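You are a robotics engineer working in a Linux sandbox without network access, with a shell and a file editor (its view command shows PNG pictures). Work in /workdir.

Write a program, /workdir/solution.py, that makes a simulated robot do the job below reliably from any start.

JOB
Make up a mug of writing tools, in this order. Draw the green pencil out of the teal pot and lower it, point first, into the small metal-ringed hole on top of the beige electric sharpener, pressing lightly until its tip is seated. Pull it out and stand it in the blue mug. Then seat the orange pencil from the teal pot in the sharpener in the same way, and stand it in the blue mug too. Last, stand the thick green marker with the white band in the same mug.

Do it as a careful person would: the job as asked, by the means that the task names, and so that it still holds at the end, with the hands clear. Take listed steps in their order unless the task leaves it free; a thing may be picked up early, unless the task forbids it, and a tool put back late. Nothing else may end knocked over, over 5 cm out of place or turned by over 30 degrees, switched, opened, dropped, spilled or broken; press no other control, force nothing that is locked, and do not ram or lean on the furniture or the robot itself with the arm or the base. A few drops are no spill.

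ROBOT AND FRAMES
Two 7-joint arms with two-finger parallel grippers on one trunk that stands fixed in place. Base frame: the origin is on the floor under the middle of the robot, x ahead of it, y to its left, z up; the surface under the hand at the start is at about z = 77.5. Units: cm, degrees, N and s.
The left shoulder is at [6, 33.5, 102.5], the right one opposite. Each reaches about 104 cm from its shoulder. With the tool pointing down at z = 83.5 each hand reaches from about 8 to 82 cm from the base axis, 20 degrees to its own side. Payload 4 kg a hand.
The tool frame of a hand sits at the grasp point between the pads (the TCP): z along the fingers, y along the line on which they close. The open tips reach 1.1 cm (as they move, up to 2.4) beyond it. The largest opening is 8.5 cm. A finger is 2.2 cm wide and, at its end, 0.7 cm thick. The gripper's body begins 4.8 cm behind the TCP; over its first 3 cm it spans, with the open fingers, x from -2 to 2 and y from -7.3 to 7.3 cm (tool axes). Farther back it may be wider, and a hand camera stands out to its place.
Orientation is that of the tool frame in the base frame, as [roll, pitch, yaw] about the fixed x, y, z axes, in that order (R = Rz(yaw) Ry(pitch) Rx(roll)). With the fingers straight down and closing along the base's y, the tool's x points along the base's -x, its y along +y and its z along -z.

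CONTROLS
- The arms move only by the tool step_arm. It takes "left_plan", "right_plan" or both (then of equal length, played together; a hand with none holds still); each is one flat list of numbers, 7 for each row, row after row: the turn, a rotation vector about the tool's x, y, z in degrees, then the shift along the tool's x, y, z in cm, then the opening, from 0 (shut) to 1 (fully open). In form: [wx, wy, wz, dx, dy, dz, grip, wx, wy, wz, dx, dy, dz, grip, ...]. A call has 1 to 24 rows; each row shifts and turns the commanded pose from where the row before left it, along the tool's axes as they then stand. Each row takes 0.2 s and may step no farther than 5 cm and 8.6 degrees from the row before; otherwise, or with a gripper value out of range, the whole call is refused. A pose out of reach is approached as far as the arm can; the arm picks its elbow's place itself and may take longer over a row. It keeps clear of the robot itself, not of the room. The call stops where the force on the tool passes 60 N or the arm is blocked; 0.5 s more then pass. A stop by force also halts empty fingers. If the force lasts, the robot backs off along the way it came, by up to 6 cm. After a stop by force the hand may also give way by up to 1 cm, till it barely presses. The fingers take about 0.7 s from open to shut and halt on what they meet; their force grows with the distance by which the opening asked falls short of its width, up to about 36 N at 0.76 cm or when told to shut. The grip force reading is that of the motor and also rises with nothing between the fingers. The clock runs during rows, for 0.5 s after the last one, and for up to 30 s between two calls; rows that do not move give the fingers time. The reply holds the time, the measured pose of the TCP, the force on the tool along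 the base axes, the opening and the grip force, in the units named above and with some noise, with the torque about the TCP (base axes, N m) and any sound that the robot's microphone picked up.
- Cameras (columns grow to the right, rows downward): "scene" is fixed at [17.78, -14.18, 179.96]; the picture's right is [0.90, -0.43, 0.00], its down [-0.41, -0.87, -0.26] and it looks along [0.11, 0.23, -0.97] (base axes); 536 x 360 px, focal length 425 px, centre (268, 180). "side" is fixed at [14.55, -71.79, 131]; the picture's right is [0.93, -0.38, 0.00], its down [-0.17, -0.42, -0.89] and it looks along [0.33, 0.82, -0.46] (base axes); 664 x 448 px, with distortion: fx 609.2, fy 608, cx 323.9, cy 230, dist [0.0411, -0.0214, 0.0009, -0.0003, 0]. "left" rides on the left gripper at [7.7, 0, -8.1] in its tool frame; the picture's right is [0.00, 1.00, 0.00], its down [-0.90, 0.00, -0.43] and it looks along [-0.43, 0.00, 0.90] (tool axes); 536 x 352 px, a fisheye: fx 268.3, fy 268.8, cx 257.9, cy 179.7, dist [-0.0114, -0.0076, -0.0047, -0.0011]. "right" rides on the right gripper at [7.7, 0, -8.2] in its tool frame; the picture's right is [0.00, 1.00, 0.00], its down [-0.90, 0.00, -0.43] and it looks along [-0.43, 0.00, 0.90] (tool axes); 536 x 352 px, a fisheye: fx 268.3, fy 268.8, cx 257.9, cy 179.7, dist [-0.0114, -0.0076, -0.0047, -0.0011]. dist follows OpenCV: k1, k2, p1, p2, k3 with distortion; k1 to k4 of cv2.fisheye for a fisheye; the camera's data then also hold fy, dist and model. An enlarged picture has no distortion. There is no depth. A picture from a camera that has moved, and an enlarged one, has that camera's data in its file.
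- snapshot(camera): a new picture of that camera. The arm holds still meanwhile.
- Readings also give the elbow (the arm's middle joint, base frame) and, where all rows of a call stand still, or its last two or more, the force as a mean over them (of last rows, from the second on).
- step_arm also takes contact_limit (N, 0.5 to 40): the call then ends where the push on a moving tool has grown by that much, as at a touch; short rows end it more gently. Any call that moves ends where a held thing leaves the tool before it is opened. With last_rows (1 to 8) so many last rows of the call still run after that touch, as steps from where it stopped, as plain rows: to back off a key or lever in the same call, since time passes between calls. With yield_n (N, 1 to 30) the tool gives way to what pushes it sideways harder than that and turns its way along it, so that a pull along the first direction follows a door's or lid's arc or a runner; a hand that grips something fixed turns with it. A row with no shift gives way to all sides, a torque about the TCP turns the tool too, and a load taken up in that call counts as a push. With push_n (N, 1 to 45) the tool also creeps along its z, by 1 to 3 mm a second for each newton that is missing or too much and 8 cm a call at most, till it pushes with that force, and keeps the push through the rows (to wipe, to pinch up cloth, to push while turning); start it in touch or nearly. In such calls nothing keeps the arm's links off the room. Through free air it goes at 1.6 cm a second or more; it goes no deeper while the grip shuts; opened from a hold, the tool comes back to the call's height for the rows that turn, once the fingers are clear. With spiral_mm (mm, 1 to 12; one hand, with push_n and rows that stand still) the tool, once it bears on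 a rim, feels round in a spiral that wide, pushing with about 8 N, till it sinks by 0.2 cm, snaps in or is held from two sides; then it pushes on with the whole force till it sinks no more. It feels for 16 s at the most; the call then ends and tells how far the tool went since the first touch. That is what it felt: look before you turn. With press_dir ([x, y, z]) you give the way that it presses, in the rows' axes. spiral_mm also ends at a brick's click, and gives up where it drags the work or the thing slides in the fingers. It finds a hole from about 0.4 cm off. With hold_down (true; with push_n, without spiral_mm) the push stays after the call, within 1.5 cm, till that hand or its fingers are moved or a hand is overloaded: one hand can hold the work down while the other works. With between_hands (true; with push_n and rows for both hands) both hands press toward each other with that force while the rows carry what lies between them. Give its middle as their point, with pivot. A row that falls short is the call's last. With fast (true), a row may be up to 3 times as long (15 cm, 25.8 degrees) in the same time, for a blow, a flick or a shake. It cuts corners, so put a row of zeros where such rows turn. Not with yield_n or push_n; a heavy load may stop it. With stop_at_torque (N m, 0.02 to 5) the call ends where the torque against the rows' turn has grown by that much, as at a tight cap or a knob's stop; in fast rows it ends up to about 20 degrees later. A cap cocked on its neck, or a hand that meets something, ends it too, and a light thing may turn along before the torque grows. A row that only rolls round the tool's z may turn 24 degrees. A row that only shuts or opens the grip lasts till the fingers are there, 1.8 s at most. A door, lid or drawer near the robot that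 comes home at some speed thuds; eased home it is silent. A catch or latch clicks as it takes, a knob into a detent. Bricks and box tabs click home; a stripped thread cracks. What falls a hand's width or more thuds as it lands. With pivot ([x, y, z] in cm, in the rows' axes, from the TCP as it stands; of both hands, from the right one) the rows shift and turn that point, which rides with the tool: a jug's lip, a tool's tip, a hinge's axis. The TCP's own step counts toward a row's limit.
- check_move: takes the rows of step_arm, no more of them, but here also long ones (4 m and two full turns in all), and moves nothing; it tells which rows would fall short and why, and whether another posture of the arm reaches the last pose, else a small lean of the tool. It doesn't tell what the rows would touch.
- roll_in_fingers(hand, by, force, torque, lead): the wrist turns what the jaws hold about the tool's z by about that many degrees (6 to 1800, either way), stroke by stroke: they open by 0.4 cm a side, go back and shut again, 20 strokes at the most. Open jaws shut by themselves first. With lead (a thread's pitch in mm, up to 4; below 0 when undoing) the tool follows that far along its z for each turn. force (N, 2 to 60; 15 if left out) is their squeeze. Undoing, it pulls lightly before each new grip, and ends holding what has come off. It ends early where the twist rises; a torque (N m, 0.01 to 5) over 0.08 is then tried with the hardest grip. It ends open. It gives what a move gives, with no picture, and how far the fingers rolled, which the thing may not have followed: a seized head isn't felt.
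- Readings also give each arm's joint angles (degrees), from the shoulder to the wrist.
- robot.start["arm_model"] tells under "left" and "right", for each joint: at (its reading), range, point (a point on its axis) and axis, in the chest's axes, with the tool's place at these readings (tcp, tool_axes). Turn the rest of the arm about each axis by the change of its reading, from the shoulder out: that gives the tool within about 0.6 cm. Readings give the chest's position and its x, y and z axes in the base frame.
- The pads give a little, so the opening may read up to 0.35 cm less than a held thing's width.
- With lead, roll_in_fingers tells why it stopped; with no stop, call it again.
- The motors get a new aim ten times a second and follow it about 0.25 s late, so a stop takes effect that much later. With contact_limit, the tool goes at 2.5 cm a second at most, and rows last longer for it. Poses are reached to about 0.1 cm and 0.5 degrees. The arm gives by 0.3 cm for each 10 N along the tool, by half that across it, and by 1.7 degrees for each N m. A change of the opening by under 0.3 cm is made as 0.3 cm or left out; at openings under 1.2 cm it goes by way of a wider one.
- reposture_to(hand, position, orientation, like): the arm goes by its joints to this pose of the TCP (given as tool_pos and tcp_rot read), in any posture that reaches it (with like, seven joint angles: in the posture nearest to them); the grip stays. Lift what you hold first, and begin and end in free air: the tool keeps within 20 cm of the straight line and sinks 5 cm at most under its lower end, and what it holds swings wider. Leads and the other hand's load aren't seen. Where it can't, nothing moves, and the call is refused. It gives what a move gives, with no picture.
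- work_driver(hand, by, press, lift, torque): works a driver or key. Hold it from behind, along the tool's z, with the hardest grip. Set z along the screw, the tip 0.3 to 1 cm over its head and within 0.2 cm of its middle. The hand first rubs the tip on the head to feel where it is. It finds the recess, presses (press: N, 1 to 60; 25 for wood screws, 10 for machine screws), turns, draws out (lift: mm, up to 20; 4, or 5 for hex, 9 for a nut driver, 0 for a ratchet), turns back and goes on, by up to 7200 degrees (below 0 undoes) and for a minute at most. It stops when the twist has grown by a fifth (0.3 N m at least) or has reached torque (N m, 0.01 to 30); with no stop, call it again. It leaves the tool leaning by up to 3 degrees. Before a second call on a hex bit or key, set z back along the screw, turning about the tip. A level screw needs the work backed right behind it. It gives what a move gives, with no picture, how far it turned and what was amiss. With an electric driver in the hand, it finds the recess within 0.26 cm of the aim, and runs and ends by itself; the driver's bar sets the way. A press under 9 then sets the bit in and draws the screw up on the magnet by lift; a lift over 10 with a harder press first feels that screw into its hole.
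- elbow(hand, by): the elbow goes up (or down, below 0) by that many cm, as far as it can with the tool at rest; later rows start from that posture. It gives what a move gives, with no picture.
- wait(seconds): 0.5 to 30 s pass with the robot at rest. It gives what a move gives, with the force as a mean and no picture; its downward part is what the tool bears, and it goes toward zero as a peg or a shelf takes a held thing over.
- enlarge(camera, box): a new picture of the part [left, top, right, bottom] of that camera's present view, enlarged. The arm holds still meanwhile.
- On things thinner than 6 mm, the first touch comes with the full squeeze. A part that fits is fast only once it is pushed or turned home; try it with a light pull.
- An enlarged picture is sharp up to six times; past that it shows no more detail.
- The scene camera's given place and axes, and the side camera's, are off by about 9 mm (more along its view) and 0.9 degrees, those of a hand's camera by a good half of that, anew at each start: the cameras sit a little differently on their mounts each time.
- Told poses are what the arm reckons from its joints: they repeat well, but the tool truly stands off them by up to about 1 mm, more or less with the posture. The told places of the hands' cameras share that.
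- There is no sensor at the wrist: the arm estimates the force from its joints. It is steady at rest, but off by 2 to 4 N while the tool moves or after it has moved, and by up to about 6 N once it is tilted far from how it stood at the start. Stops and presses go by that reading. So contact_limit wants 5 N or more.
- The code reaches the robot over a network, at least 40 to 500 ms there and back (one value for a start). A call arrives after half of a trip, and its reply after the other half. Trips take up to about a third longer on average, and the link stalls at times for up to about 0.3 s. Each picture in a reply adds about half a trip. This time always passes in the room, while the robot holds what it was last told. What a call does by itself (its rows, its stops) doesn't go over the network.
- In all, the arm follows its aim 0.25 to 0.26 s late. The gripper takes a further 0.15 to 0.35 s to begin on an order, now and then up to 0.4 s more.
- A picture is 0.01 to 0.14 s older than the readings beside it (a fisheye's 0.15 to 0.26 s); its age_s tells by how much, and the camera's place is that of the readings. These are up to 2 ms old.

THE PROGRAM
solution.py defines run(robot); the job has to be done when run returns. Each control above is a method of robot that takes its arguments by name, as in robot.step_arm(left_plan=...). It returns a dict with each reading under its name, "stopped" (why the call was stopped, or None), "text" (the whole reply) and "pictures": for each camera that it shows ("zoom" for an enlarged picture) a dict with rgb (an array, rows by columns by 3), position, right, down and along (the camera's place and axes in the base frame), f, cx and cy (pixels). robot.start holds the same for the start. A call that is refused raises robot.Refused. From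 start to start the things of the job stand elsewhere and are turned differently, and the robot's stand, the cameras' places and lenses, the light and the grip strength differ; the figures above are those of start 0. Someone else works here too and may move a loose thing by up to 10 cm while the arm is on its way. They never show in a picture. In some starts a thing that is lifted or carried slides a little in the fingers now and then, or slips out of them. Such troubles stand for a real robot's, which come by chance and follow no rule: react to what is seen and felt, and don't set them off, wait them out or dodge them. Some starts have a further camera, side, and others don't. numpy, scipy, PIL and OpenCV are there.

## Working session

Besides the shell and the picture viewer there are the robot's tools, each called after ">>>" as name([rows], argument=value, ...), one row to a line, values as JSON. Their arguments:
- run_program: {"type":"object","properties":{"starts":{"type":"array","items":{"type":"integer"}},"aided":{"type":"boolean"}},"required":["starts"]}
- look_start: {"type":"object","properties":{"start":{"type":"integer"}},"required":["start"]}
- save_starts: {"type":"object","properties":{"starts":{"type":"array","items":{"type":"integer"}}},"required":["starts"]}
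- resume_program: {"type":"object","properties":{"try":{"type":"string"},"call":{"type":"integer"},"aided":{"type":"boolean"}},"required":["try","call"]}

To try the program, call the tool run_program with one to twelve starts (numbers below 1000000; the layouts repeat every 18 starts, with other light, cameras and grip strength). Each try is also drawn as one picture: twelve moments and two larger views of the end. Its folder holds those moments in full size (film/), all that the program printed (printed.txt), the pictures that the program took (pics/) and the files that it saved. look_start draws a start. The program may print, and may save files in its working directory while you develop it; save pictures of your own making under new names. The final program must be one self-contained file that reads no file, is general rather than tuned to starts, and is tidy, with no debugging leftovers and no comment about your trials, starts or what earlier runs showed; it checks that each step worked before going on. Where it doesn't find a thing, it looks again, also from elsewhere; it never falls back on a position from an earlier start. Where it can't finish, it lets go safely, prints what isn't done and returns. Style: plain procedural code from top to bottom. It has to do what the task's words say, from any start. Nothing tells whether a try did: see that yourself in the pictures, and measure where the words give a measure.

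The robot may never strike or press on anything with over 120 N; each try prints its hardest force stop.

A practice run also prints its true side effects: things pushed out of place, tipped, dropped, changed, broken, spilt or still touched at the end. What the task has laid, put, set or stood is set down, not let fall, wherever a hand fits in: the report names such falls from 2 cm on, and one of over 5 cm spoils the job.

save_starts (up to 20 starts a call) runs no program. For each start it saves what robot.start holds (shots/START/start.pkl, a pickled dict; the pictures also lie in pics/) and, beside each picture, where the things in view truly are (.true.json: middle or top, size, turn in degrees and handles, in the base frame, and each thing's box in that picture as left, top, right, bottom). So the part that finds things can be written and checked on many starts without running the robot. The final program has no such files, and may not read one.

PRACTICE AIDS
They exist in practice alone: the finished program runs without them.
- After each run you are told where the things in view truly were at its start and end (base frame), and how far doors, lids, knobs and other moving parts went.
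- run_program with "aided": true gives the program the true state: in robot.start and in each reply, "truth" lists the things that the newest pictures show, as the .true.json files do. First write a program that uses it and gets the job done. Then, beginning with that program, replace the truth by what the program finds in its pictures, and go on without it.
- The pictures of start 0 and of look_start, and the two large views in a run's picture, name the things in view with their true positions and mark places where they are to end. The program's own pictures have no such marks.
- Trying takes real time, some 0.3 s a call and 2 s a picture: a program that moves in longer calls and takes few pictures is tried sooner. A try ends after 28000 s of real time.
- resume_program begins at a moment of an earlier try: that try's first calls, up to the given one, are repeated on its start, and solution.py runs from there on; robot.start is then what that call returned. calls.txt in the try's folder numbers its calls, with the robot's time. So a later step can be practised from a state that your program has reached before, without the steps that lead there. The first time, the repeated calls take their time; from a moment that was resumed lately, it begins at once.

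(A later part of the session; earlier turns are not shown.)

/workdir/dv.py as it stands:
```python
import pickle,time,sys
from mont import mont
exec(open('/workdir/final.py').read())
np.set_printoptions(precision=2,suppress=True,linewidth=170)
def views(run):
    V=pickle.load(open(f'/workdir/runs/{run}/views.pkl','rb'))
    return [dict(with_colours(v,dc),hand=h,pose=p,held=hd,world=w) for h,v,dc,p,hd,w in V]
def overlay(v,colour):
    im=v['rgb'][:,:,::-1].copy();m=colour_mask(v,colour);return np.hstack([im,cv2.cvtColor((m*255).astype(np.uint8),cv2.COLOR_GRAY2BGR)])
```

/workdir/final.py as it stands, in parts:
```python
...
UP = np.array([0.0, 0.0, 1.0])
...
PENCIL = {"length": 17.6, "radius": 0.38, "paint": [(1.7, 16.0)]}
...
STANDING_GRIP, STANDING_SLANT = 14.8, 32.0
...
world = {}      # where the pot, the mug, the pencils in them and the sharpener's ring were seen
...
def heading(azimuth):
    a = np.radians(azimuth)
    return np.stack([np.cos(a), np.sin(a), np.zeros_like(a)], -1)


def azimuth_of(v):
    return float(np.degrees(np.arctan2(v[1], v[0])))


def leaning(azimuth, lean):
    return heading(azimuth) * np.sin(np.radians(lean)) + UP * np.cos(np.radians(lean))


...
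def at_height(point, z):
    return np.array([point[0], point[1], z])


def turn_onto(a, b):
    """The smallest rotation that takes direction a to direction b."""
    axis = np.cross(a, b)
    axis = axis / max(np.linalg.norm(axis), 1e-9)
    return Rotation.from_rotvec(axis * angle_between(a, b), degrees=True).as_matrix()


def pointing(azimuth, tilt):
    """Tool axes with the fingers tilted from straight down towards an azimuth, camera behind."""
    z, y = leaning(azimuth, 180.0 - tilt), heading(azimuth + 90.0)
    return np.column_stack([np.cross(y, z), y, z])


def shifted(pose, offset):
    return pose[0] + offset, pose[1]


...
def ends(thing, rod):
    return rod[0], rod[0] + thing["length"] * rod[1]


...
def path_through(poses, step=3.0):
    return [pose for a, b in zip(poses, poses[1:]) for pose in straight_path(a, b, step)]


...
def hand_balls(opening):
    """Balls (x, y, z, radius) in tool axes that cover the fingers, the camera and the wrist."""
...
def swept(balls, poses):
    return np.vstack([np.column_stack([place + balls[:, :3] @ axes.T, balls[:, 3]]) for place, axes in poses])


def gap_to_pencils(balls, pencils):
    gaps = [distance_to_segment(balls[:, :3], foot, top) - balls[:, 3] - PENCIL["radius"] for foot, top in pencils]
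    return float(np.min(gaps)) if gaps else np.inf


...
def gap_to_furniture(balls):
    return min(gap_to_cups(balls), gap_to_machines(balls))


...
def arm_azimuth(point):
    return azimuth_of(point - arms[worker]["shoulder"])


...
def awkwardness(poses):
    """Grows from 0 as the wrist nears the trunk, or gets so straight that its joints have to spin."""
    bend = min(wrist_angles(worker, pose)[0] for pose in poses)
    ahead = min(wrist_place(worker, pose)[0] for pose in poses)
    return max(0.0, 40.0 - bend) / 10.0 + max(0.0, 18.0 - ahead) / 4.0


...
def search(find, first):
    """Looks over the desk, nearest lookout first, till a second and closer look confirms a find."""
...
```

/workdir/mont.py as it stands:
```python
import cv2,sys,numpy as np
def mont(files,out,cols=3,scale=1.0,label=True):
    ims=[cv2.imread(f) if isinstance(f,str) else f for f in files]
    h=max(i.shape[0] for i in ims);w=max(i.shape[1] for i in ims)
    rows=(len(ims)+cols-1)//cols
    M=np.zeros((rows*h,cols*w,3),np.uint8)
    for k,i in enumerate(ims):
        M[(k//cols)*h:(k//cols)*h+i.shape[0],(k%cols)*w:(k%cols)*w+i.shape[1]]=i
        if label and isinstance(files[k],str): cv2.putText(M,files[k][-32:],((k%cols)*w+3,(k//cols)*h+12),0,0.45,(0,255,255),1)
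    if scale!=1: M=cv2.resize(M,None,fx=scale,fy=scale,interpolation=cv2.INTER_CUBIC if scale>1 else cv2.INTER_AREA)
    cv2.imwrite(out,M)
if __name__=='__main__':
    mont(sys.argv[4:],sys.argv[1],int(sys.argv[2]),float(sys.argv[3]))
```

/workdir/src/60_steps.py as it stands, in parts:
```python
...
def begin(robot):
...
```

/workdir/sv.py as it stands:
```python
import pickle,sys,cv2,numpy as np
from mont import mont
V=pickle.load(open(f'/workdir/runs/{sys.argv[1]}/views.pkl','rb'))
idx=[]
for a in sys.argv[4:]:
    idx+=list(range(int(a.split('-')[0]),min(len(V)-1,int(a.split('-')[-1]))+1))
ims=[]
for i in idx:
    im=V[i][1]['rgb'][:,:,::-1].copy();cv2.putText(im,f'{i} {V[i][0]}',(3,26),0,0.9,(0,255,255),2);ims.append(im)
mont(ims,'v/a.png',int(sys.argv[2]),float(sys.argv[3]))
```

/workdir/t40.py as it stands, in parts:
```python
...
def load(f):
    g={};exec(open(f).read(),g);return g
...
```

```bash
cd /workdir && awk 'NR<=164' runs/017_start7214/dev.txt | grep -v "find_ring\|upward\|##" | cut -c1-190; grep -n "pencils \[3[56]" runs/017_start7214/dev.txt | cut -c1-200; python3 sv.py 017_start7214 4 0.62 9-14 32-39
```

```text
 search_for_cup pot [ 42.47 -17.7  110.67]
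   unreachable left [ 42.   66.  118.5]
   mv l 17 [ 41.83  66.05 118.39] az-67 t0 [-45  27  -4  46   2 107 172] w 8.51 t 4.3 
   mv r 40 [ 40.58 -21.65 111.71] az-116 t10 [  31   12   10   80    5   95 -137] w 8.51 t 15.1 
   look 0 right
   -> find_cup [[35.59 -0.37 87.5 ] 1.02]
   mv r 7 [ 36.29  -2.48 108.91] az-71 t10 [  49   20   -4   75   10   91 -125] w 8.51 t 18.5 
   look 1 right
   -> find_cup [[35.81 -0.9  87.5 ] 1.03]
 calibrate_camera
   mv r 6 [ 35.15  -2.67 109.17] az-113 t8 [  50   21    4   73    2   94 -159] w 8.51 t 21.6 
   look 2 right
   -> find_cup [[35.15 -0.49 87.5 ] 1.18]
   mv r 5 [ 34.39  -5.66 100.37] az73 t25 [  36    2    5  119  -25   43 -122] w 8.51 t 24.4 
   look 3 right
   -> find_cup [[35.15 -0.96 87.5 ] 1.12]
   mv r 7 [ 38.08  -8.34 111.78] az102 t5 [  36   11    3   82   -6   86 -105] w 8.51 t 27.7 
   look 4 right
   -> find_cup [[35.86 -1.1  87.5 ] 1.09]
   mv r 6 [ 41.27  -4.35 101.36] az148 t25 [ 21  31  -7  77 -18  86 -56] w 8.51 t 30.7 
   look 5 right
   -> find_cup [[37.   -1.17 87.5 ] 1.06]
   mv r 5 [ 35.99  -0.88 103.45] az-22 t8 [ 48  17  -6  89  10  72 -79] w 8.51 t 33.6 
   look 6 right
   -> find_cup [[36.54 -0.35 87.5 ] 1.16]
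   -> fit_mount [[-0.64 -0.33  0.38  0.24 -0.24  0.08] 0.02]
   -> fit_mount [[-0.64 -0.33  0.38  0.24 -0.24  0.08] 0.02]
   -> fit_mount [[-0.64 -0.33  0.38  0.24 -0.24  0.08] 0.02]
 search_for_ring [68.   0.  77.5]
   mv r 13 [ 62.73 -13.3  108.34] az70 t10 [  20   37   14   48  -17   91 -122] w 8.51 t 39.9 
   look 7 right
   mv r 3 [ 65.18  -6.45 107.09] az58 t10 [  26   45   16   36  -18   92 -139] w 8.51 t 42.7 
   look 8 right
 search_for_cup mug [35.94 24.18 87.5 ]
   mv r 12 [ 37.99  14.91 110.49] az-167 t0 [  59   40    9   38   -6  102 -131] w 8.51 t 46.9 
   look 9 right
   -> find_cup [[28.16 14.73 87.  ] 0.82]
   mv r 4 [ 29.53  12.81 108.47] az-52 t10 [  71   32    7   56    5   96 -119] w 8.51 t 49.9 
   look 10 right
   -> find_cup [[28.21 14.7  87.  ] 0.92]
 bring_to_mug green pencil [marker] [pot]
   locate green pencil [pot] [35.94 -0.82 87.5 ]
     inspect pot 0
       mv r 10 [ 31.49  -9.38 105.17] az62 t22 [  58   -9   21  117   -8   51 -150] w 8.51 t 53.7 
       look 11 right
       -> find_cup [[35.8  -0.34 87.5 ] 1.17]
       mv r 6 [ 38.09  -8.21 106.34] az106 t14 [ 50  11  28  94 -20  76 -91] w 8.51 t 56.8 
       look 12 right
       -> find_cup [[36.02 -0.48 87.5 ] 1.18]
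       mv r 6 [ 44.28  -5.78 105.1 ] az150 t22 [ 36  32  22  68 -27  98 -46] w 8.51 t 60.8 
       look 13 right
       -> find_cup [[36.55 -0.34 87.5 ] 1.10]
     -> inspect [[view view view] [[31.18  0.07 95.04] [40.01  2.89 95.  ] [34.48 -4.54 95.06] [34.59  4.66 95.04]]]
        pencils [36.12 -0.39 87.5 ] [array([-4.9,  0.5,  7.8]), array([3.9, 3.3, 7.8]), array([-1.6, -4.1,  7.9]), array([-1.5,  5. ,  7.8]), array([ 3.8, -2.5,  7.8])]
     -> find_standing [[37.59 -1.05 78.  ] [ 0.14 -0.1   0.99]]
   -> locate [pot [[37.59 -1.05 78.  ] [ 0.14 -0.1   0.99]]]
   draw_out green pencil [[37.59 -1.05 78.  ] [ 0.14 -0.1   0.99]]
     mv r 2 [ 44.28  -5.77 105.15] az150 t22 [ 36  32  22  68 -27  98 -46] w 3.63 t 63.8 
     mv r 6 [41.95 -5.53 99.25] az126 t41 [ 26  32  22  89 -46  88 -51] w 3.63 t 65.7 
     look 14 right
     -> seen_aside [0.07 view [[38.88 -2.13 87.86] [39.67 -2.71 93.48]]]
     mv r 16 [39.65 -2.53 92.6 ] az126 t41 [ 30  36  21  97 -50  78 -46] w 3.63 t 70.6 
     close_on green pencil [[37.59 -1.05 78.  ] [ 0.14 -0.1   0.99]] [9.00 13.50]
       mv r 2 [39.65 -2.52 92.57] az126 t41 [ 30  36  21  97 -50  78 -46] w 0.69 t 72.2 
       look 15 right
       -> seen_aside [0.04 view [[38.9  -2.   87.26] [39.46 -2.41 91.2 ]]]
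     mv r 9 [ 41.18  -3.94 104.42] az126 t41 [ 29  29  22  85 -45  92 -58] w 0.69 t 75.8 
   seat_in_sharpener
     go_to_sharpener
       mv r 15 [ 68.83  -0.44 107.33] az64 t32 [  32   42   36   53  -51   75 -117] w 0.69 t 79.6 
       mv l 39 [ 53.96   9.19 106.43] az-24 t35 [  53   10   31  104   -9   33 -175] w 8.51 t 88.9 
       measure_at_ring
         look 16 right
         look 17 left
          grip [ 8.09  0.13 12.82] [-29.71  -0.27 -48.99] tip-ring [-1.08 -2.23  4.58] ring [69.77  1.83 87.6 ]
     -> go_to_sharpener 63.91
     line_up 63.91
       mv r 5 [ 69.92   2.06 104.29] az64 t31 [  34   46   37   51  -53   73 -118] w 0.69 t 93.6 
       measure_at_ring
         look 18 right
         look 19 left
          grip [ 8.05  0.16 12.68] [-29.69  -0.32 -49.  ] tip-ring [-0.07 -0.01  1.63] ring [69.78  1.85 87.6 ]
       mv r 4 [ 70.07   2.13 103.33] az64 t31 [  34   46   37   52  -53   72 -117] w 0.69 t 97.4 
       mv r 1 [ 70.08   2.03 103.17] az64 t31 [  34   46   37   52  -53   72 -117] w 0.69 t 98.1 
       mv r 1 [ 69.99   2.05 103.14] az64 t31 [  34   46   37   53  -53   72 -117] w 0.69 t 98.9 
       mv r 1 [ 70.1    1.98 103.25] az64 t31 [  34   46   37   52  -53   72 -117] w 0.69 t 99.7 
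       measure_at_ring
         look 20 right
         look 21 left
          grip [ 8.04  0.15 12.67] [-29.68  -0.33 -49.01] tip-ring [ 0.05 -0.05  0.65] ring [69.78  1.84 87.6 ]
       mv r 1 [ 70.01   2.15 103.27] az64 t31 [  34   46   37   52  -53   72 -117] w 0.69 t 102.9 
       mv r 1 [ 69.97   2.05 103.15] az64 t31 [  34   46   37   53  -53   72 -117] w 0.69 t 103.7 
       mv r 1 [ 70.07   2.02 103.13] az64 t31 [  34   46   37   52  -53   72 -117] w 0.69 t 104.5 
       measure_at_ring
         look 22 right
         look 23 left
          grip [ 8.04  0.15 12.71] [-29.66  -0.35 -49.02] tip-ring [ 0.05 -0.04  0.51] ring [69.78  1.86 87.6 ]
       mv r 1 [ 70.07   2.01 103.26] az64 t31 [  34   46   37   52  -53   72 -117] w 0.69 t 107.7 
       mv r 1 [ 69.95   2.08 103.28] az64 t31 [  34   46   37   53  -53   72 -117] w 0.69 t 108.5 
       mv r 1 [ 70.07   2.02 103.17] az64 t31 [  34   46   37   52  -53   72 -117] w 0.69 t 109.2 
       mv r 1 [ 70.06   2.03 103.22] az64 t31 [  34   46   37   52  -53   72 -117] w 0.69 t 110.0 
     press_home
       mv r 16 [ 70.05   2.1  101.68] az64 t31 [  35   47   36   54  -54   70 -116] w 0.69 t 113.8 
       mv r 12 [70.04  2.1  98.37] az64 t31 [  35   48   35   59  -55   66 -112] w 0.69 t 116.9 
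       mv r 3 [70.1   2.22 98.16] az64 t31 [  35   48   35   59  -55   66 -112] w 0.69 t 119.1 
       mv r 3 [70.09  2.19 97.98] az64 t31 [  35   48   35   59  -55   65 -112] w 0.69 t 121.4 
       mv r 3 [70.09  2.19 97.8 ] az64 t31 [  35   48   35   59  -55   65 -112] w 0.69 t 123.6 
       mv r 3 [70.12  2.18 97.61] az64 t31 [  35   48   35   59  -55   65 -112] w 0.69 t 125.9 
       mv r 3 [70.16  2.2  97.5 ] az64 t31 [  35   48   34   59  -55   65 -112] w 0.69 t 128.3 
       mv r 3 [70.15  2.19 97.5 ] az64 t31 [  35   48   34   60  -55   65 -112] w 0.69 t 130.5 
     -> press_home True
     mv r 9 [ 70.09   2.19 104.28] az64 t31 [  34   46   36   50  -52   73 -119] w 0.69 t 136.2 
     measure_at_ring
       look 24 right
       look 25 left
        grip [ 8.04  0.13 12.66] [-29.67  -0.32 -49.02] tip-ring [0.07 0.12 1.65] ring [69.78  1.86 87.6 ]
   stand_in mug
     mv l 20 [ 41.91  65.88 118.63] az24 t0 [ -17   31   60   48  -30  112 -169] w 8.51 t 144.0 
     mv r 19 [ 28.02  18.72 113.22] az138 t24 [  62   32   18   53  -34   96 -105] w 0.69 t 150.0 
     look 26 right
     -> seen_aside [0.06 view [[ 28.17  16.32 100.04] [ 28.16  17.14 105.27]]]
     -> grip_is_unchanged True
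     mv r 6 [ 27.99  18.81 104.21] az138 t24 [ 63  33  17  68 -34  81 -98] w 0.69 t 155.3 
     look 27 right
     -> find_cup [[28.18 14.5  87.  ] 1.03]
     -> cup_shift [-0.02 -0.21  0.  ]
     mv r 1 [ 27.93  18.49 104.26] az138 t24 [ 63  32  17  69 -34  82 -97] w 0.69 t 157.5 
     mv r 21 [28.12 18.56 93.88] az139 t25 [ 62  37  15  80 -36  68 -89] w 0.69 t 162.2 
     mv r 7 [27.92 18.54 93.04] az139 t24 [ 62  38  14  81 -37  66 -88] w 0.69 t 164.2 
     look 28 right
     -> find_cup [[28.16 14.54 87.  ] 0.82]
     -> cup_shift [-0.02  0.04  0.  ]
     mv r 2 [27.91 18.53 92.85] az139 t24 [ 62  38  14  81 -37  66 -88] w 2.39 t 166.8 
     mv r 10 [ 28.9   18.83 102.68] az138 t24 [ 62  34  18  69 -35  80 -95] w 2.39 t 169.3 
   locate green pencil [mug] [28.16 14.54 87.  ]
     inspect mug 0
       mv r 7 [ 26.43   4.98 104.6 ] az80 t22 [  81    4   28  108  -15   50 -146] w 2.39 t 171.4 
       mv r 2 [ 26.44   5.07 104.66] az80 t22 [  81    4   28  107  -15   50 -146] w 8.49 t 173.0 
       look 29 right
       -> find_cup [[28.13 14.66 87.  ] 0.89]
58:        pencils [36.12 -0.39 87.5 ] [array([-4.9,  0.5,  7.8]), array([3.9, 3.3, 7.8]), array([-1.6, -4.1,  7.9]), array([-1.5,  5. ,  7.8]), array([ 3.8, -2.5,  7.8])]
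192:        pencils [36.12 -0.23 87.5 ] [array([3.9, 3. , 7.9]), array([-0.6,  4.8,  7.9]), array([-1.4, -5.3,  7.3]), array([-0.7, -4.5,  7.9])]
224:        pencils [36.22 -0.19 87.5 ] [array([6.7, 1. , 5.1]), array([ 0.7, -6.4,  5.4]), array([3.9, 3.1, 7.8]), array([-0.7,  4.9,  7.8])]
255:        pencils [36.16 -0.34 87.5 ] [array([-0.6,  5. ,  7.9]), array([4. , 3.3, 7.8]), array([6.9, 1.1, 5.1]), array([ 2.5, -6. ,  5.1])]
286:        pencils [36.19 -0.32 87.5 ] [array([6.8, 1.1, 5.1]), array([4. , 3.3, 7.8]), array([-0.7,  5. ,  7.9]), array([ 2.5, -6.1,  5.1])]
317:        pencils [36.4  -0.27 87.5 ] [array([-1.2,  4.9,  7.9]), array([4.1, 3.3, 7.7]), array([6.7, 1. , 5.1]), array([ 2.6, -5.9,  5.1])]
347:        pencils [36.45 -0.13 87.5 ] [array([4.2, 3.3, 7.6]), array([ 2.3, -6.1,  5.1]), array([6.7, 0.8, 5.1]), array([-1.4,  5. ,  7.9])]
378:        pencils [36.5   0.03 87.5 ] [array([4.4, 3.2, 7.6]), array([6.7, 0.6, 5.1]), array([ 2.2, -6.3,  5.1]), array([-1.5,  4.9,  7.9])]
409:        pencils [36.51 -0.07 87.5 ] [array([ 2.4, -6. ,  5.1]), array([-1.4,  5. ,  7.9]), array([4.5, 3.4, 7.5]), array([6.8, 0.8, 5.1])]
524:        pencils [36.59 -0.   87.5 ] [array([-1.5,  5. ,  7.9]), array([6.8, 0.8, 5.1]), array([ 2.3, -6.1,  5.1])]
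```

View /workdir/v/a.png

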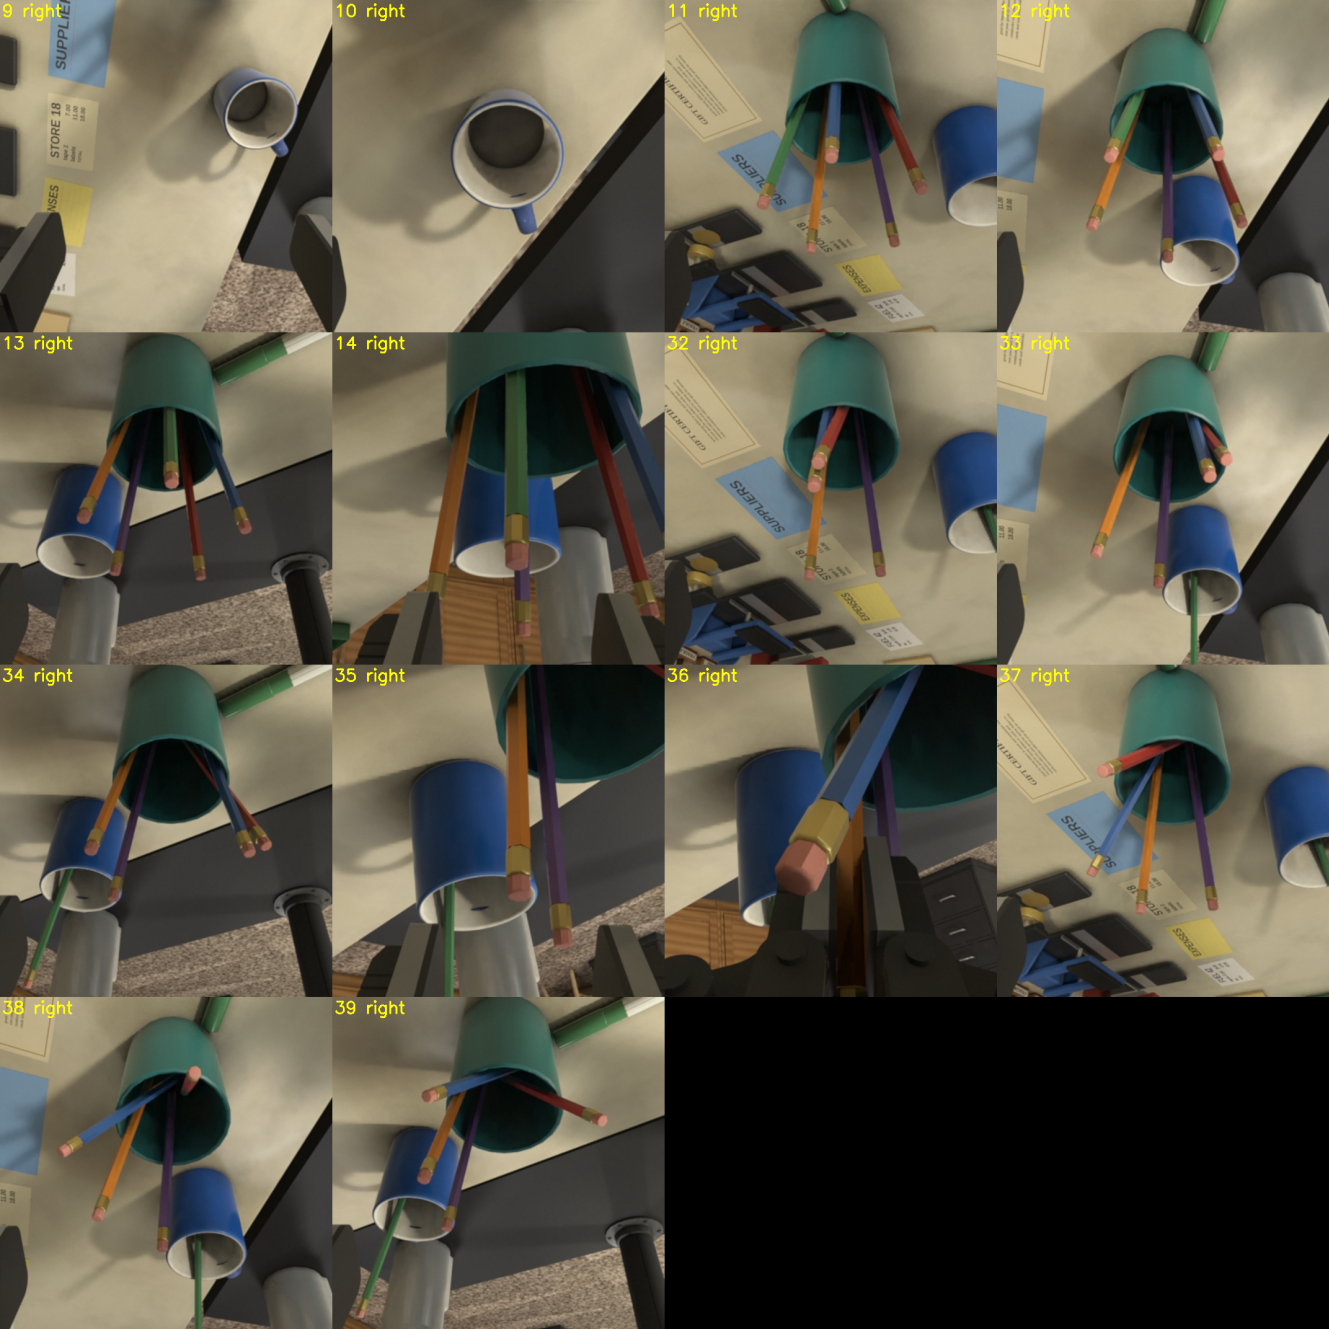

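```bash
cd /workdir && ls runs/017_start7214/film; python3 - <<'EOF'
import cv2,glob,numpy as np
fs=sorted(glob.glob('runs/017_start7214/film/*.png'))
ims=[]
for f in fs[:8]:
    im=cv2.imread(f);print(f,im.shape)
    cv2.putText(im,f.split('/')[-1],(3,26),0,0.9,(0,255,255),2);ims.append(im)
from mont import mont
mont(ims[:6],'v/b.png',2,1.2)
EOF
python3 sv.py 017_start7214 4 0.62 15 26-31 36
```

```text
00_0s.png
01_22s.png
02_59s.png
03_85s.png
04_108s.png
05_134s.png
06_192s.png
07_242s.png
08_299s.png
09_369s.png
10_510s.png
11_590s.png
runs/017_start7214/film/00_0s.png (400, 640, 3)
runs/017_start7214/film/01_22s.png (400, 640, 3)
runs/017_start7214/film/02_59s.png (400, 640, 3)
runs/017_start7214/film/03_85s.png (400, 640, 3)
runs/017_start7214/film/04_108s.png (400, 640, 3)
runs/017_start7214/film/05_134s.png (400, 640, 3)
runs/017_start7214/film/06_192s.png (400, 640, 3)
runs/017_start7214/film/07_242s.png (400, 640, 3)
```

View /workdir/v/b.png

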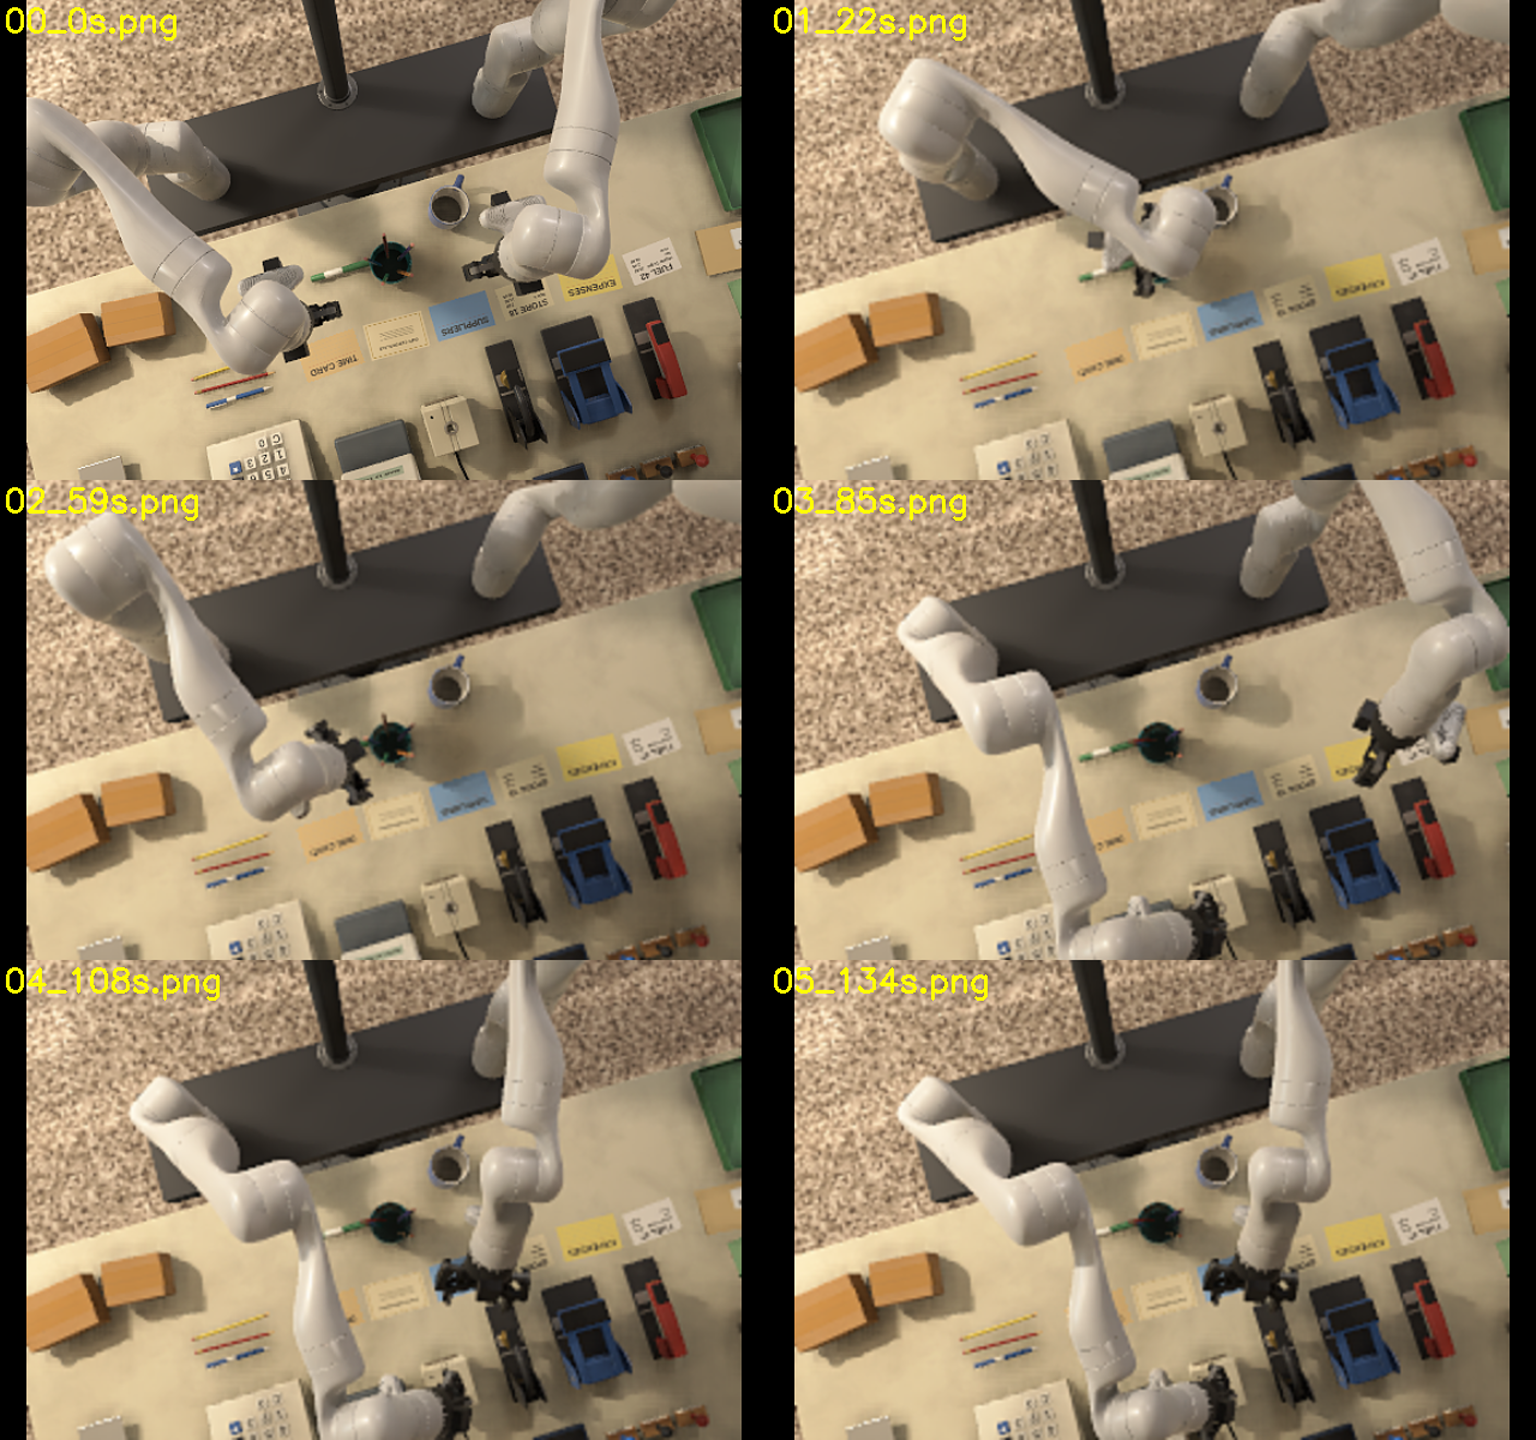

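View /workdir/v/a.png

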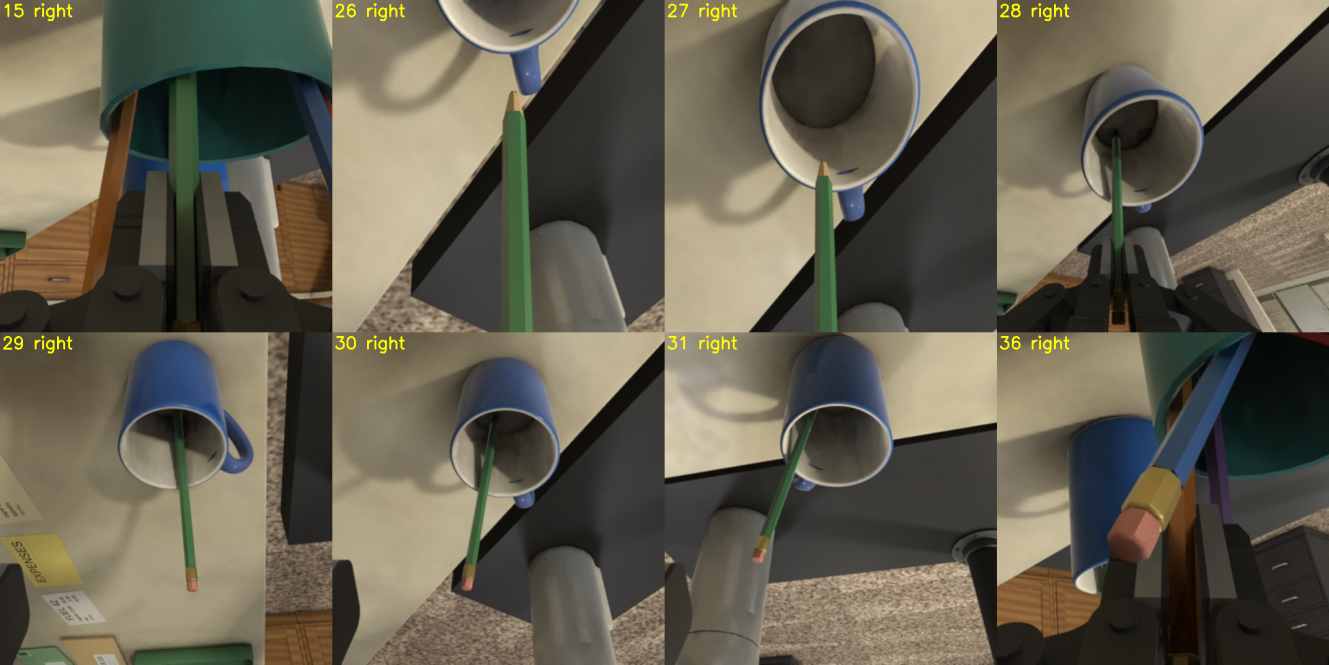

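```bash
cd /workdir && cat > t41.py <<'EOF'
import re,glob,sys,numpy as np
np.set_printoptions(precision=1,suppress=True,linewidth=200)
for run in sorted(sum((glob.glob(f'runs/{p}*') for p in sys.argv[1:]),[])):
    try: L=open(run+'/dev.txt').read().split('\n')
    except: continue
    cur=None;seq=[];gr=[]
    for i,l in enumerate(L):
        s=l.strip()
        if s.startswith('inspect '): cur=s.split()[1]
        elif s.startswith('pencils ') and cur=='pot':
            c=np.array(re.search(r'\[(.*?)\]',s).group(1).split(),float)
            tops=[np.array(t.split(','),float) for t in re.findall(r'array\(\[(.*?)\]\)',s)]
            seq.append((c,tops))
        elif s.startswith('close_on') and 'marker' not in s and len(gr)<2:
            m=re.search(r'az(\S+) t(\d+).* w (\S+)',L[i+1]);a=re.search(r'seen_aside \[(\S+)',L[i+3])
            gr.append(f"az{m.group(1)} w{m.group(3)} a{a.group(1) if a else ''}")
    if len(seq)<2: continue
    c0,t0=seq[0];out=[]
    for c,t in (seq[1],seq[-1]):
        mv=[min(np.linalg.norm(c+p-c0-q) for q in t0) for p in t]
        out.append(f"{(c-c0)[:2]} {np.array(sorted(mv)[::-1][:3])}")
    print(run[5:].ljust(15),' | '.join(out),' | ',gr)
EOF
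python3 t41.py 005 006 007 008 009 013 014 017
```

```text
005_start5      [-0.1  0.1] [0.1 0.  0. ] | [-0.1  0.1] [0.1 0.  0. ]  |  ['az128 w0.78 a0.03', 'az113 w0.67 a0.10']
006_start15     [ 0.  -0.1] [0.2 0.2 0.1] | [ 0.  -0.1] [0.2 0.2 0.1]  |  ['az126 w0.78 a0.01', 'az103 w0.67 a0.02']
006_start2      [0. 0.] [0.5 0.2 0.1] | [0. 0.] [0.5 0.2 0.1]  |  ['az126 w0.77 a0.04', 'az103 w0.67 a0.06']
006_start3      [-0. -0.] [0.2 0.2 0.2] | [-0. -0.] [0.2 0.2 0.2]  |  ['az129 w0.76 a0.01', 'az108 w0.68 a0.05']
006_start9      [-0.1  0. ] [0.1 0.1 0. ] | [-0.1  0. ] [0.1 0.1 0. ]  |  ['az124 w0.81 a0.02', 'az108 w0.71 a0.05']
007_start1014   [-0.2  0.1] [0.2 0.1 0.1] | [-0.2  0.1] [0.2 0.1 0.1]  |  ['az130 w0.76 a0.02', 'az108 w0.68 a0.06']
007_start2029   [0. 0.] [0.2 0.1 0.1] | [0. 0.] [0.2 0.1 0.1]  |  ['az127 w0.78 a0.10', 'az114 w0.67 a0.16']
007_start3026   [0.1 0. ] [0.4 0.3 0.2] | [0.1 0. ] [0.4 0.3 0.2]  |  ['az125 w0.76 a0.04', 'az102 w0.68 a0.03']
007_start4042   [0.1 0.1] [0.1 0.1 0.1] | [0.1 0.1] [0.1 0.1 0.1]  |  ['az130 w0.76 a0.02', 'az109 w0.68 a0.09']
008_start5012   [-0.2  0. ] [0.1 0.1 0. ] | [-0.2  0. ] [0.1 0.1 0. ]  |  ['az129 w0.73 a0.04', 'az108 w0.67 a0.09']
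008_start5015   [0.1 0. ] [0.4 0.2 0.1] | [0.1 0. ] [0.4 0.2 0.1]  |  ['az127 w0.76 a0.03', 'az104 w0.68 a0.11']
008_start5016   [-0.1  0.2] [0.1 0.1 0.1] | [-0.1  0.2] [0.1 0.1 0.1]  |  ['az129 w0.75 a0.02', 'az108 w0.72 a0.04']
008_start5018   [0.  0.1] [0.2 0.1 0.1] | [0.  0.1] [0.2 0.1 0.1]  |  ['az126 w0.75 a0.08', 'az112 w0.68 a0.17']
008_start5020   [-0.  0.] [0.3 0.2 0.1] | [-0.  0.] [0.3 0.2 0.1]  |  ['az125 w0.76 a0.03', 'az102 w0.68 a0.11']
008_start5021   [-0.1  0.1] [0.2 0.1 0.1] | [-0.2  0. ] [0.1 0.1 0.1]  |  ['az129 w0.76 a0.07', 'az-18 w0.79 a0.18']
009_start3      [-0.  0.] [0.3 0.1 0.1] | [0.1 0.2] [0.2 0.1 0.1]  |  ['az129 w0.76 a0.03', 'az-3 w0.79 a0.13']
009_start4      [-0.1  0. ] [0.2 0.2 0.1] | [-0.   0.1] [0.5 0.3 0.1]  |  ['az131 w0.75 a0.04', 'az56 w0.81 a0.07']
009_start6      [0.2 0. ] [0.2 0.2 0.1] | [-0.1  0.2] [0.2 0.2 0.2]  |  ['az131 w0.77 a0.01', 'az171 w0.8 a0.09']
013_start13     [0.2 0.2] [0.3 0.2 0.1] | [0.1 0.2] [0.2 0.2 0.1]  |  ['az126 w0.75 a0.12', 'az113 w0.68 a0.16']
013_start2      [-0.   0.1] [0.3 0.2 0.1] | [0. 0.] [0.2 0.2 0.1]  |  ['az126 w0.77 a0.02', 'az101 w0.67 a0.03']
013_start6      [0.1 0. ] [0.2 0.2 0.2] | [0.1 0.1] [0.2 0.2 0.1]  |  ['az130 w0.77 a0.01', 'az108 w0.66 a0.08']
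014_start7200   [0.1 0.1] [0.2 0.1 0.1] | [-0.  0.] [0.2 0.1 0.1]  |  ['az128 w0.76 a0.06', 'az105 w0.69 a0.14']
014_start7201   [ 0.1 -0. ] [0.2 0.2 0.1] | [-0.1  0.1] [0.3 0.2 0.2]  |  ['az130 w0.77 a0.03', 'az108 w0.67 a0.05']
014_start7202   [-0.1  0.1] [0.1 0.1 0.1] | [-0.1  0.2] [0.1 0.1 0. ]  |  ['az126 w0.77 a0.02', 'az102 w0.67 a0.06']
014_start7203   [0. 0.] [0.2 0.1 0.1] | [-0.1  0.1] [0.3 0.2 0. ]  |  ['az130 w0.76 a0.02', 'az108 w0.72 a0.05']
014_start7204   [-0.   0.1] [0.2 0.1 0.1] | [-0.2  0.1] [0.2 0.2 0.1]  |  ['az130 w0.76 a0.03', 'az107 w0.68 a0.02']
014_start7205   [0.1 0. ] [0.2 0.1 0. ] | [-0.  0.] [0.1 0.1 0.1]  |  ['az127 w0.76 a0.09', 'az114 w0.67 a0.18']
014_start7206   [ 0.1 -0.1] [0.1 0.1 0.1] | [0. 0.] [0.2 0.1 0.1]  |  ['az130 w0.76 a0.01', 'az108 w0.67 a0.07']
014_start7207   [-0.1  0.2] [0.2 0.1 0.1] | [-0.1  0.1] [0.2 0.1 0. ]  |  ['az126 w0.76 a0.01', 'az102 w0.68 a0.08']
014_start7208   [-0.1  0. ] [0.2 0.1 0.1] | [-0.   0.1] [0.2 0.2 0.1]  |  ['az130 w0.77 a0.01', 'az108 w0.67 a0.08']
017_start7209   [0.  0.1] [0.2 0.2 0.1] | [-0.1  0.1] [0.2 0.1 0.1]  |  ['az130 w0.77 a0.04', 'az109 w0.67 a0.06']
017_start7210   [-0.1  0.1] [0.2 0.1 0.1] | [-0.2  0.1] [0.1 0.1 0.1]  |  ['az131 w0.77 a0.03', 'az81 w0.79 a0.14']
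017_start7211   [0.  0.1] [0.2 0.1 0.1] | [-0.1  0.2] [0.9 0.8 0.5]  |  ['az127 w0.78 a0.05', 'az104 w0.67 a0.06']
017_start7212   [-0.1  0.1] [0.1 0.1 0.1] | [-0.1  0.2] [0.6 0.5 0.5]  |  ['az131 w0.76 a0.04', 'az69 w0.8 a0.11']
017_start7213   [0.  0.1] [0.1 0.1 0. ] | [-0.   0.2] [0.2 0.1 0.1]  |  ['az127 w0.74 a0.04', 'az113 w0.66 a0.13']
017_start7214   [0.  0.2] [1.2 0.9 0.9] | [0.5 0.4] [4.8 4.3 0.6]  |  ['az126 w0.69 a0.04', 'az151 w0.76 ainf']
017_start7215   [-0.2 -0. ] [0.1 0.1 0.1] | [-0.2  0.2] [2.  0.8 0.4]  |  ['az126 w0.77 a0.03', 'az104 w0.67 a0.06']
017_start7216   [-0.1  0. ] [0.3 0.1 0.1] | [-0.   0.1] [0.2 0.2 0.1]  |  ['az126 w0.75 a0.05', 'az102 w0.68 a0.08']
017_start7217   [ 0.1 -0.1] [0.3 0.2 0.1] | [-0.  0.] [0.2 0.2 0.2]  |  ['az130 w0.76 a0.17', 'az108 w0.68 a0.19']
```

```bash
cd /workdir && f=$(ls shots/*/pics/*scene.true.json | head -1); python3 - "$f" <<'EOF'
import json,sys
d=json.load(open(sys.argv[1]))
for t in (d if isinstance(d,list) else d.get('things',d)):
    if 'pencil' in str(t)[:60] : print(str(t)[:300])
EOF
cat > t42.py <<'EOF'
exec(open('dv.py').read())
import pickle
class R: pass
r=R();r.start=pickle.load(open('shots/0/start.pkl','rb'));begin(r)
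for pot in ((36,-10),(36,0),(41,-5)):
  for mug in ((28,15),):
    world['pot']=np.array([*pot,87.5]);world['mug']=np.array([mug[0],pot[1]+mug[1],87.])
    P={}
    for name,az in (('g',-36),('o',36),('p',108),('r',180),('b',-108)):
        up=leaning(az,10.2);mid=at_height(world['pot'],86.7)+3.38*heading(az);P[name]=(mid-8.8*up,up)
    for name,rest in (('g','oprb'),('o','prb')):
        tip,up=P[name];top=tip+17.6*up;others=[ends(PENCIL,P[k]) for k in rest]
        print(pot,name,'arm az',round(arm_azimuth(top)))
        for opening in (3.6,2.4):
          row=[]
          for turn in range(-10,141,10):
            axes = turn_onto(UP, up) @ pointing(arm_azimuth(top) + turn, STANDING_SLANT)
            grasp = (tip + STANDING_GRIP * up, axes)
            plan = [shifted(grasp, 3.0 * up - 5.0 * axes[:, 2]), grasp, shifted(grasp, 12.0 * up)]
            balls = swept(hand_balls(opening), plan[:1] + path_through(plan, 1.5))
            gap = min(gap_to_pencils(balls, others), gap_to_furniture(balls))
            row.append(f"{turn}:{gap:.1f}/{awkwardness(plan):.1f}/{abs(axes[:,1]@heading(azimuth_of(up))):.1f}")
          print('   ',opening,' '.join(row))
EOF
ls shots | head -3; python3 t42.py
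```

```text
{'name': 'pencil', 'centre': [43.7, -7.0, 86.7], 'size': [0.8, 0.7, 17.6], 'yaw': -36.0, 'tilt': 10, 'foot_top_z': [78.0, 95.5], 'box': [349, 217, 382, 230]}
{'name': 'pencil sharpener hole', 'top': [75.0, -3.0, 82.5], 'size': [1.1, 1.1], 'yaw': -90.0}
{'name': 'pencil', 'centre': [43.7, -3.0, 86.7], 'size': [0.8, 0.7, 17.6], 'yaw': 36.0, 'tilt': 10, 'foot_top_z': [78.0, 95.5], 'box': [345, 192, 368, 222]}
{'name': 'pencil', 'centre': [40.0, -8.2, 86.7], 'size': [0.8, 0.7, 17.6], 'yaw': -108.0, 'tilt': 10, 'foot_top_z': [78.0, 95.5], 'box': [342, 235, 362, 240]}
{'name': 'pencil', 'centre': [37.6, -5.0, 86.7], 'size': [0.8, 0.7, 17.6], 'yaw': 180.0, 'tilt': 10, 'foot_top_z': [78.0, 95.5]}
{'name': 'pencil', 'centre': [40.0, -1.8, 86.7], 'size': [0.8, 0.7, 17.6], 'yaw': 108.0, 'tilt': 10, 'foot_top_z': [78.0, 95.5], 'box': [335, 195, 341, 223]}
{'name': 'teal pencil pot', 'centre': [41.0, -5.0, 82.5], 'size': [8.4, 8.0, 10.0], 'yaw': 180.0, 'tilt': 0, 'foot_top_z': [77.5, 87.5], 'box': [325, 202, 368, 245]}
0
1
10
(36, -10) g arm az 31
    3.6 -10:1.6/0.8/0.8 0:1.4/0.6/0.9 10:1.4/0.2/1.0 20:1.1/0.0/1.0 30:0.7/0.0/1.0 40:0.4/0.0/0.9 50:0.4/0.0/0.9 60:0.4/0.0/0.8 70:0.6/0.0/0.7 80:1.0/0.0/0.5 90:1.5/0.0/0.4 100:1.6/0.0/0.2 110:1.5/0.0/0.0 120:1.5/0.0/0.1 130:1.7/0.0/0.3 140:1.2/0.0/0.5
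    2.4 -10:1.7/0.8/0.8 0:1.4/0.6/0.9 10:1.4/0.2/1.0 20:1.1/0.0/1.0 30:0.9/0.0/1.0 40:0.8/0.0/0.9 50:0.9/0.0/0.9 60:1.0/0.0/0.8 70:1.2/0.0/0.7 80:1.5/0.0/0.5 90:1.9/0.0/0.4 100:1.9/0.0/0.2 110:1.9/0.0/0.0 120:1.9/0.0/0.1 130:2.0/0.0/0.3 140:1.7/0.0/0.5
(36, -10) o arm az 38
    3.6 -10:0.5/0.0/0.1 0:0.4/0.1/0.0 10:0.4/0.0/0.2 20:0.4/0.0/0.4 30:0.7/0.0/0.5 40:1.1/0.0/0.7 50:1.7/0.0/0.8 60:1.5/0.0/0.9 70:1.5/0.0/0.9 80:1.6/0.0/1.0 90:1.8/0.0/1.0 100:2.2/0.0/1.0 110:2.6/0.0/0.9 120:3.0/0.0/0.8 130:2.9/0.0/0.7 140:2.5/0.0/0.6
    2.4 -10:0.8/0.0/0.1 0:0.9/0.1/0.0 10:0.6/0.0/0.2 20:0.5/0.0/0.4 30:1.2/0.0/0.5 40:1.6/0.0/0.7 50:2.0/0.0/0.8 60:2.1/0.0/0.9 70:2.0/0.0/0.9 80:1.9/0.0/1.0 90:2.0/0.0/1.0 100:2.2/0.0/1.0 110:2.5/0.0/0.9 120:2.8/0.0/0.8 130:2.7/0.0/0.7 140:2.4/0.0/0.6
(36, 0) g arm az 42
    3.6 -10:1.4/1.1/0.9 0:1.4/1.0/1.0 10:1.1/0.5/1.0 20:0.6/0.0/1.0 30:0.4/0.0/0.9 40:0.4/0.0/0.9 50:0.4/0.0/0.8 60:0.6/0.0/0.7 70:1.0/0.0/0.5 80:1.5/0.0/0.4 90:1.6/0.0/0.2 100:1.5/0.0/0.0 110:1.5/0.0/0.1 120:1.7/0.0/0.3 130:1.2/0.0/0.5 140:0.7/0.0/0.6
    2.4 -10:1.4/1.1/0.9 0:1.4/1.0/1.0 10:1.1/0.5/1.0 20:0.9/0.0/1.0 30:0.8/0.0/0.9 40:0.9/0.0/0.9 50:1.0/0.0/0.8 60:1.2/0.0/0.7 70:1.5/0.0/0.5 80:1.9/0.0/0.4 90:1.9/0.0/0.2 100:1.9/0.0/0.0 110:1.9/0.0/0.1 120:2.0/0.0/0.3 130:1.7/0.0/0.5 140:1.3/0.0/0.6
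(36, 0) o arm az 47
    3.6 -10:0.4/0.0/0.0 0:0.4/0.0/0.2 10:0.4/0.0/0.4 20:0.7/0.0/0.5 30:1.1/0.0/0.6 40:1.6/0.0/0.8 50:1.5/0.0/0.9 60:1.5/0.0/0.9 70:1.6/0.0/1.0 80:1.8/0.0/1.0 90:2.1/0.0/1.0 100:2.6/0.0/0.9 110:3.0/0.0/0.8 120:2.9/0.0/0.7 130:2.5/0.0/0.6 140:2.1/0.0/0.5
    2.4 -10:0.8/0.0/0.0 0:0.7/0.0/0.2 10:0.5/0.0/0.4 20:1.1/0.0/0.5 30:1.6/0.0/0.6 40:2.0/0.0/0.8 50:2.1/0.0/0.9 60:2.0/0.0/0.9 70:1.9/0.0/1.0 80:2.0/0.0/1.0 90:2.2/0.0/1.0 100:2.4/0.0/0.9 110:2.8/0.0/0.8 120:2.7/0.0/0.7 130:2.4/0.0/0.6 140:2.2/0.0/0.5
(41, -5) g arm az 33
    3.6 -10:1.6/0.9/0.8 0:1.4/0.8/0.9 10:1.4/0.4/1.0 20:1.0/0.0/1.0 30:0.6/0.0/1.0 40:0.4/0.0/0.9 50:0.4/0.0/0.9 60:0.4/0.0/0.8 70:0.6/0.0/0.6 80:1.1/0.0/0.5 90:1.6/0.0/0.3 100:1.5/0.0/0.2 110:1.5/0.0/0.0 120:1.2/0.0/0.2 130:0.5/0.0/0.3 140:0.2/0.0/0.5
    2.4 -10:1.6/0.9/0.8 0:1.4/0.8/0.9 10:1.4/0.4/1.0 20:1.1/0.0/1.0 30:0.9/0.0/1.0 40:0.8/0.0/0.9 50:0.9/0.0/0.9 60:1.0/0.0/0.8 70:1.2/0.0/0.6 80:1.6/0.0/0.5 90:2.0/0.0/0.3 100:1.9/0.0/0.2 110:2.0/0.0/0.0 120:1.2/0.0/0.2 130:0.5/0.0/0.3 140:0.2/0.0/0.5
(41, -5) o arm az 39
    3.6 -10:0.5/0.0/0.1 0:0.4/0.0/0.0 10:0.4/0.0/0.2 20:0.4/0.0/0.4 30:0.7/0.0/0.5 40:1.2/0.0/0.7 50:1.7/0.0/0.8 60:1.5/0.0/0.9 70:1.5/0.0/0.9 80:1.6/0.0/1.0 90:1.9/0.0/1.0 100:2.2/0.0/1.0 110:2.1/0.0/0.9 120:1.1/0.0/0.8 130:0.5/0.0/0.7 140:0.2/0.0/0.6
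    2.4 -10:0.8/0.0/0.1 0:0.9/0.0/0.0 10:0.6/0.0/0.2 20:0.5/0.0/0.4 30:1.3/0.0/0.5 40:1.7/0.0/0.7 50:2.1/0.0/0.8 60:2.1/0.0/0.9 70:1.9/0.0/0.9 80:1.9/0.0/1.0 90:2.0/0.0/1.0 100:2.2/0.0/1.0 110:2.1/0.0/0.9 120:1.1/0.0/0.8 130:0.5/0.0/0.7 140:0.2/0.0/0.6
```

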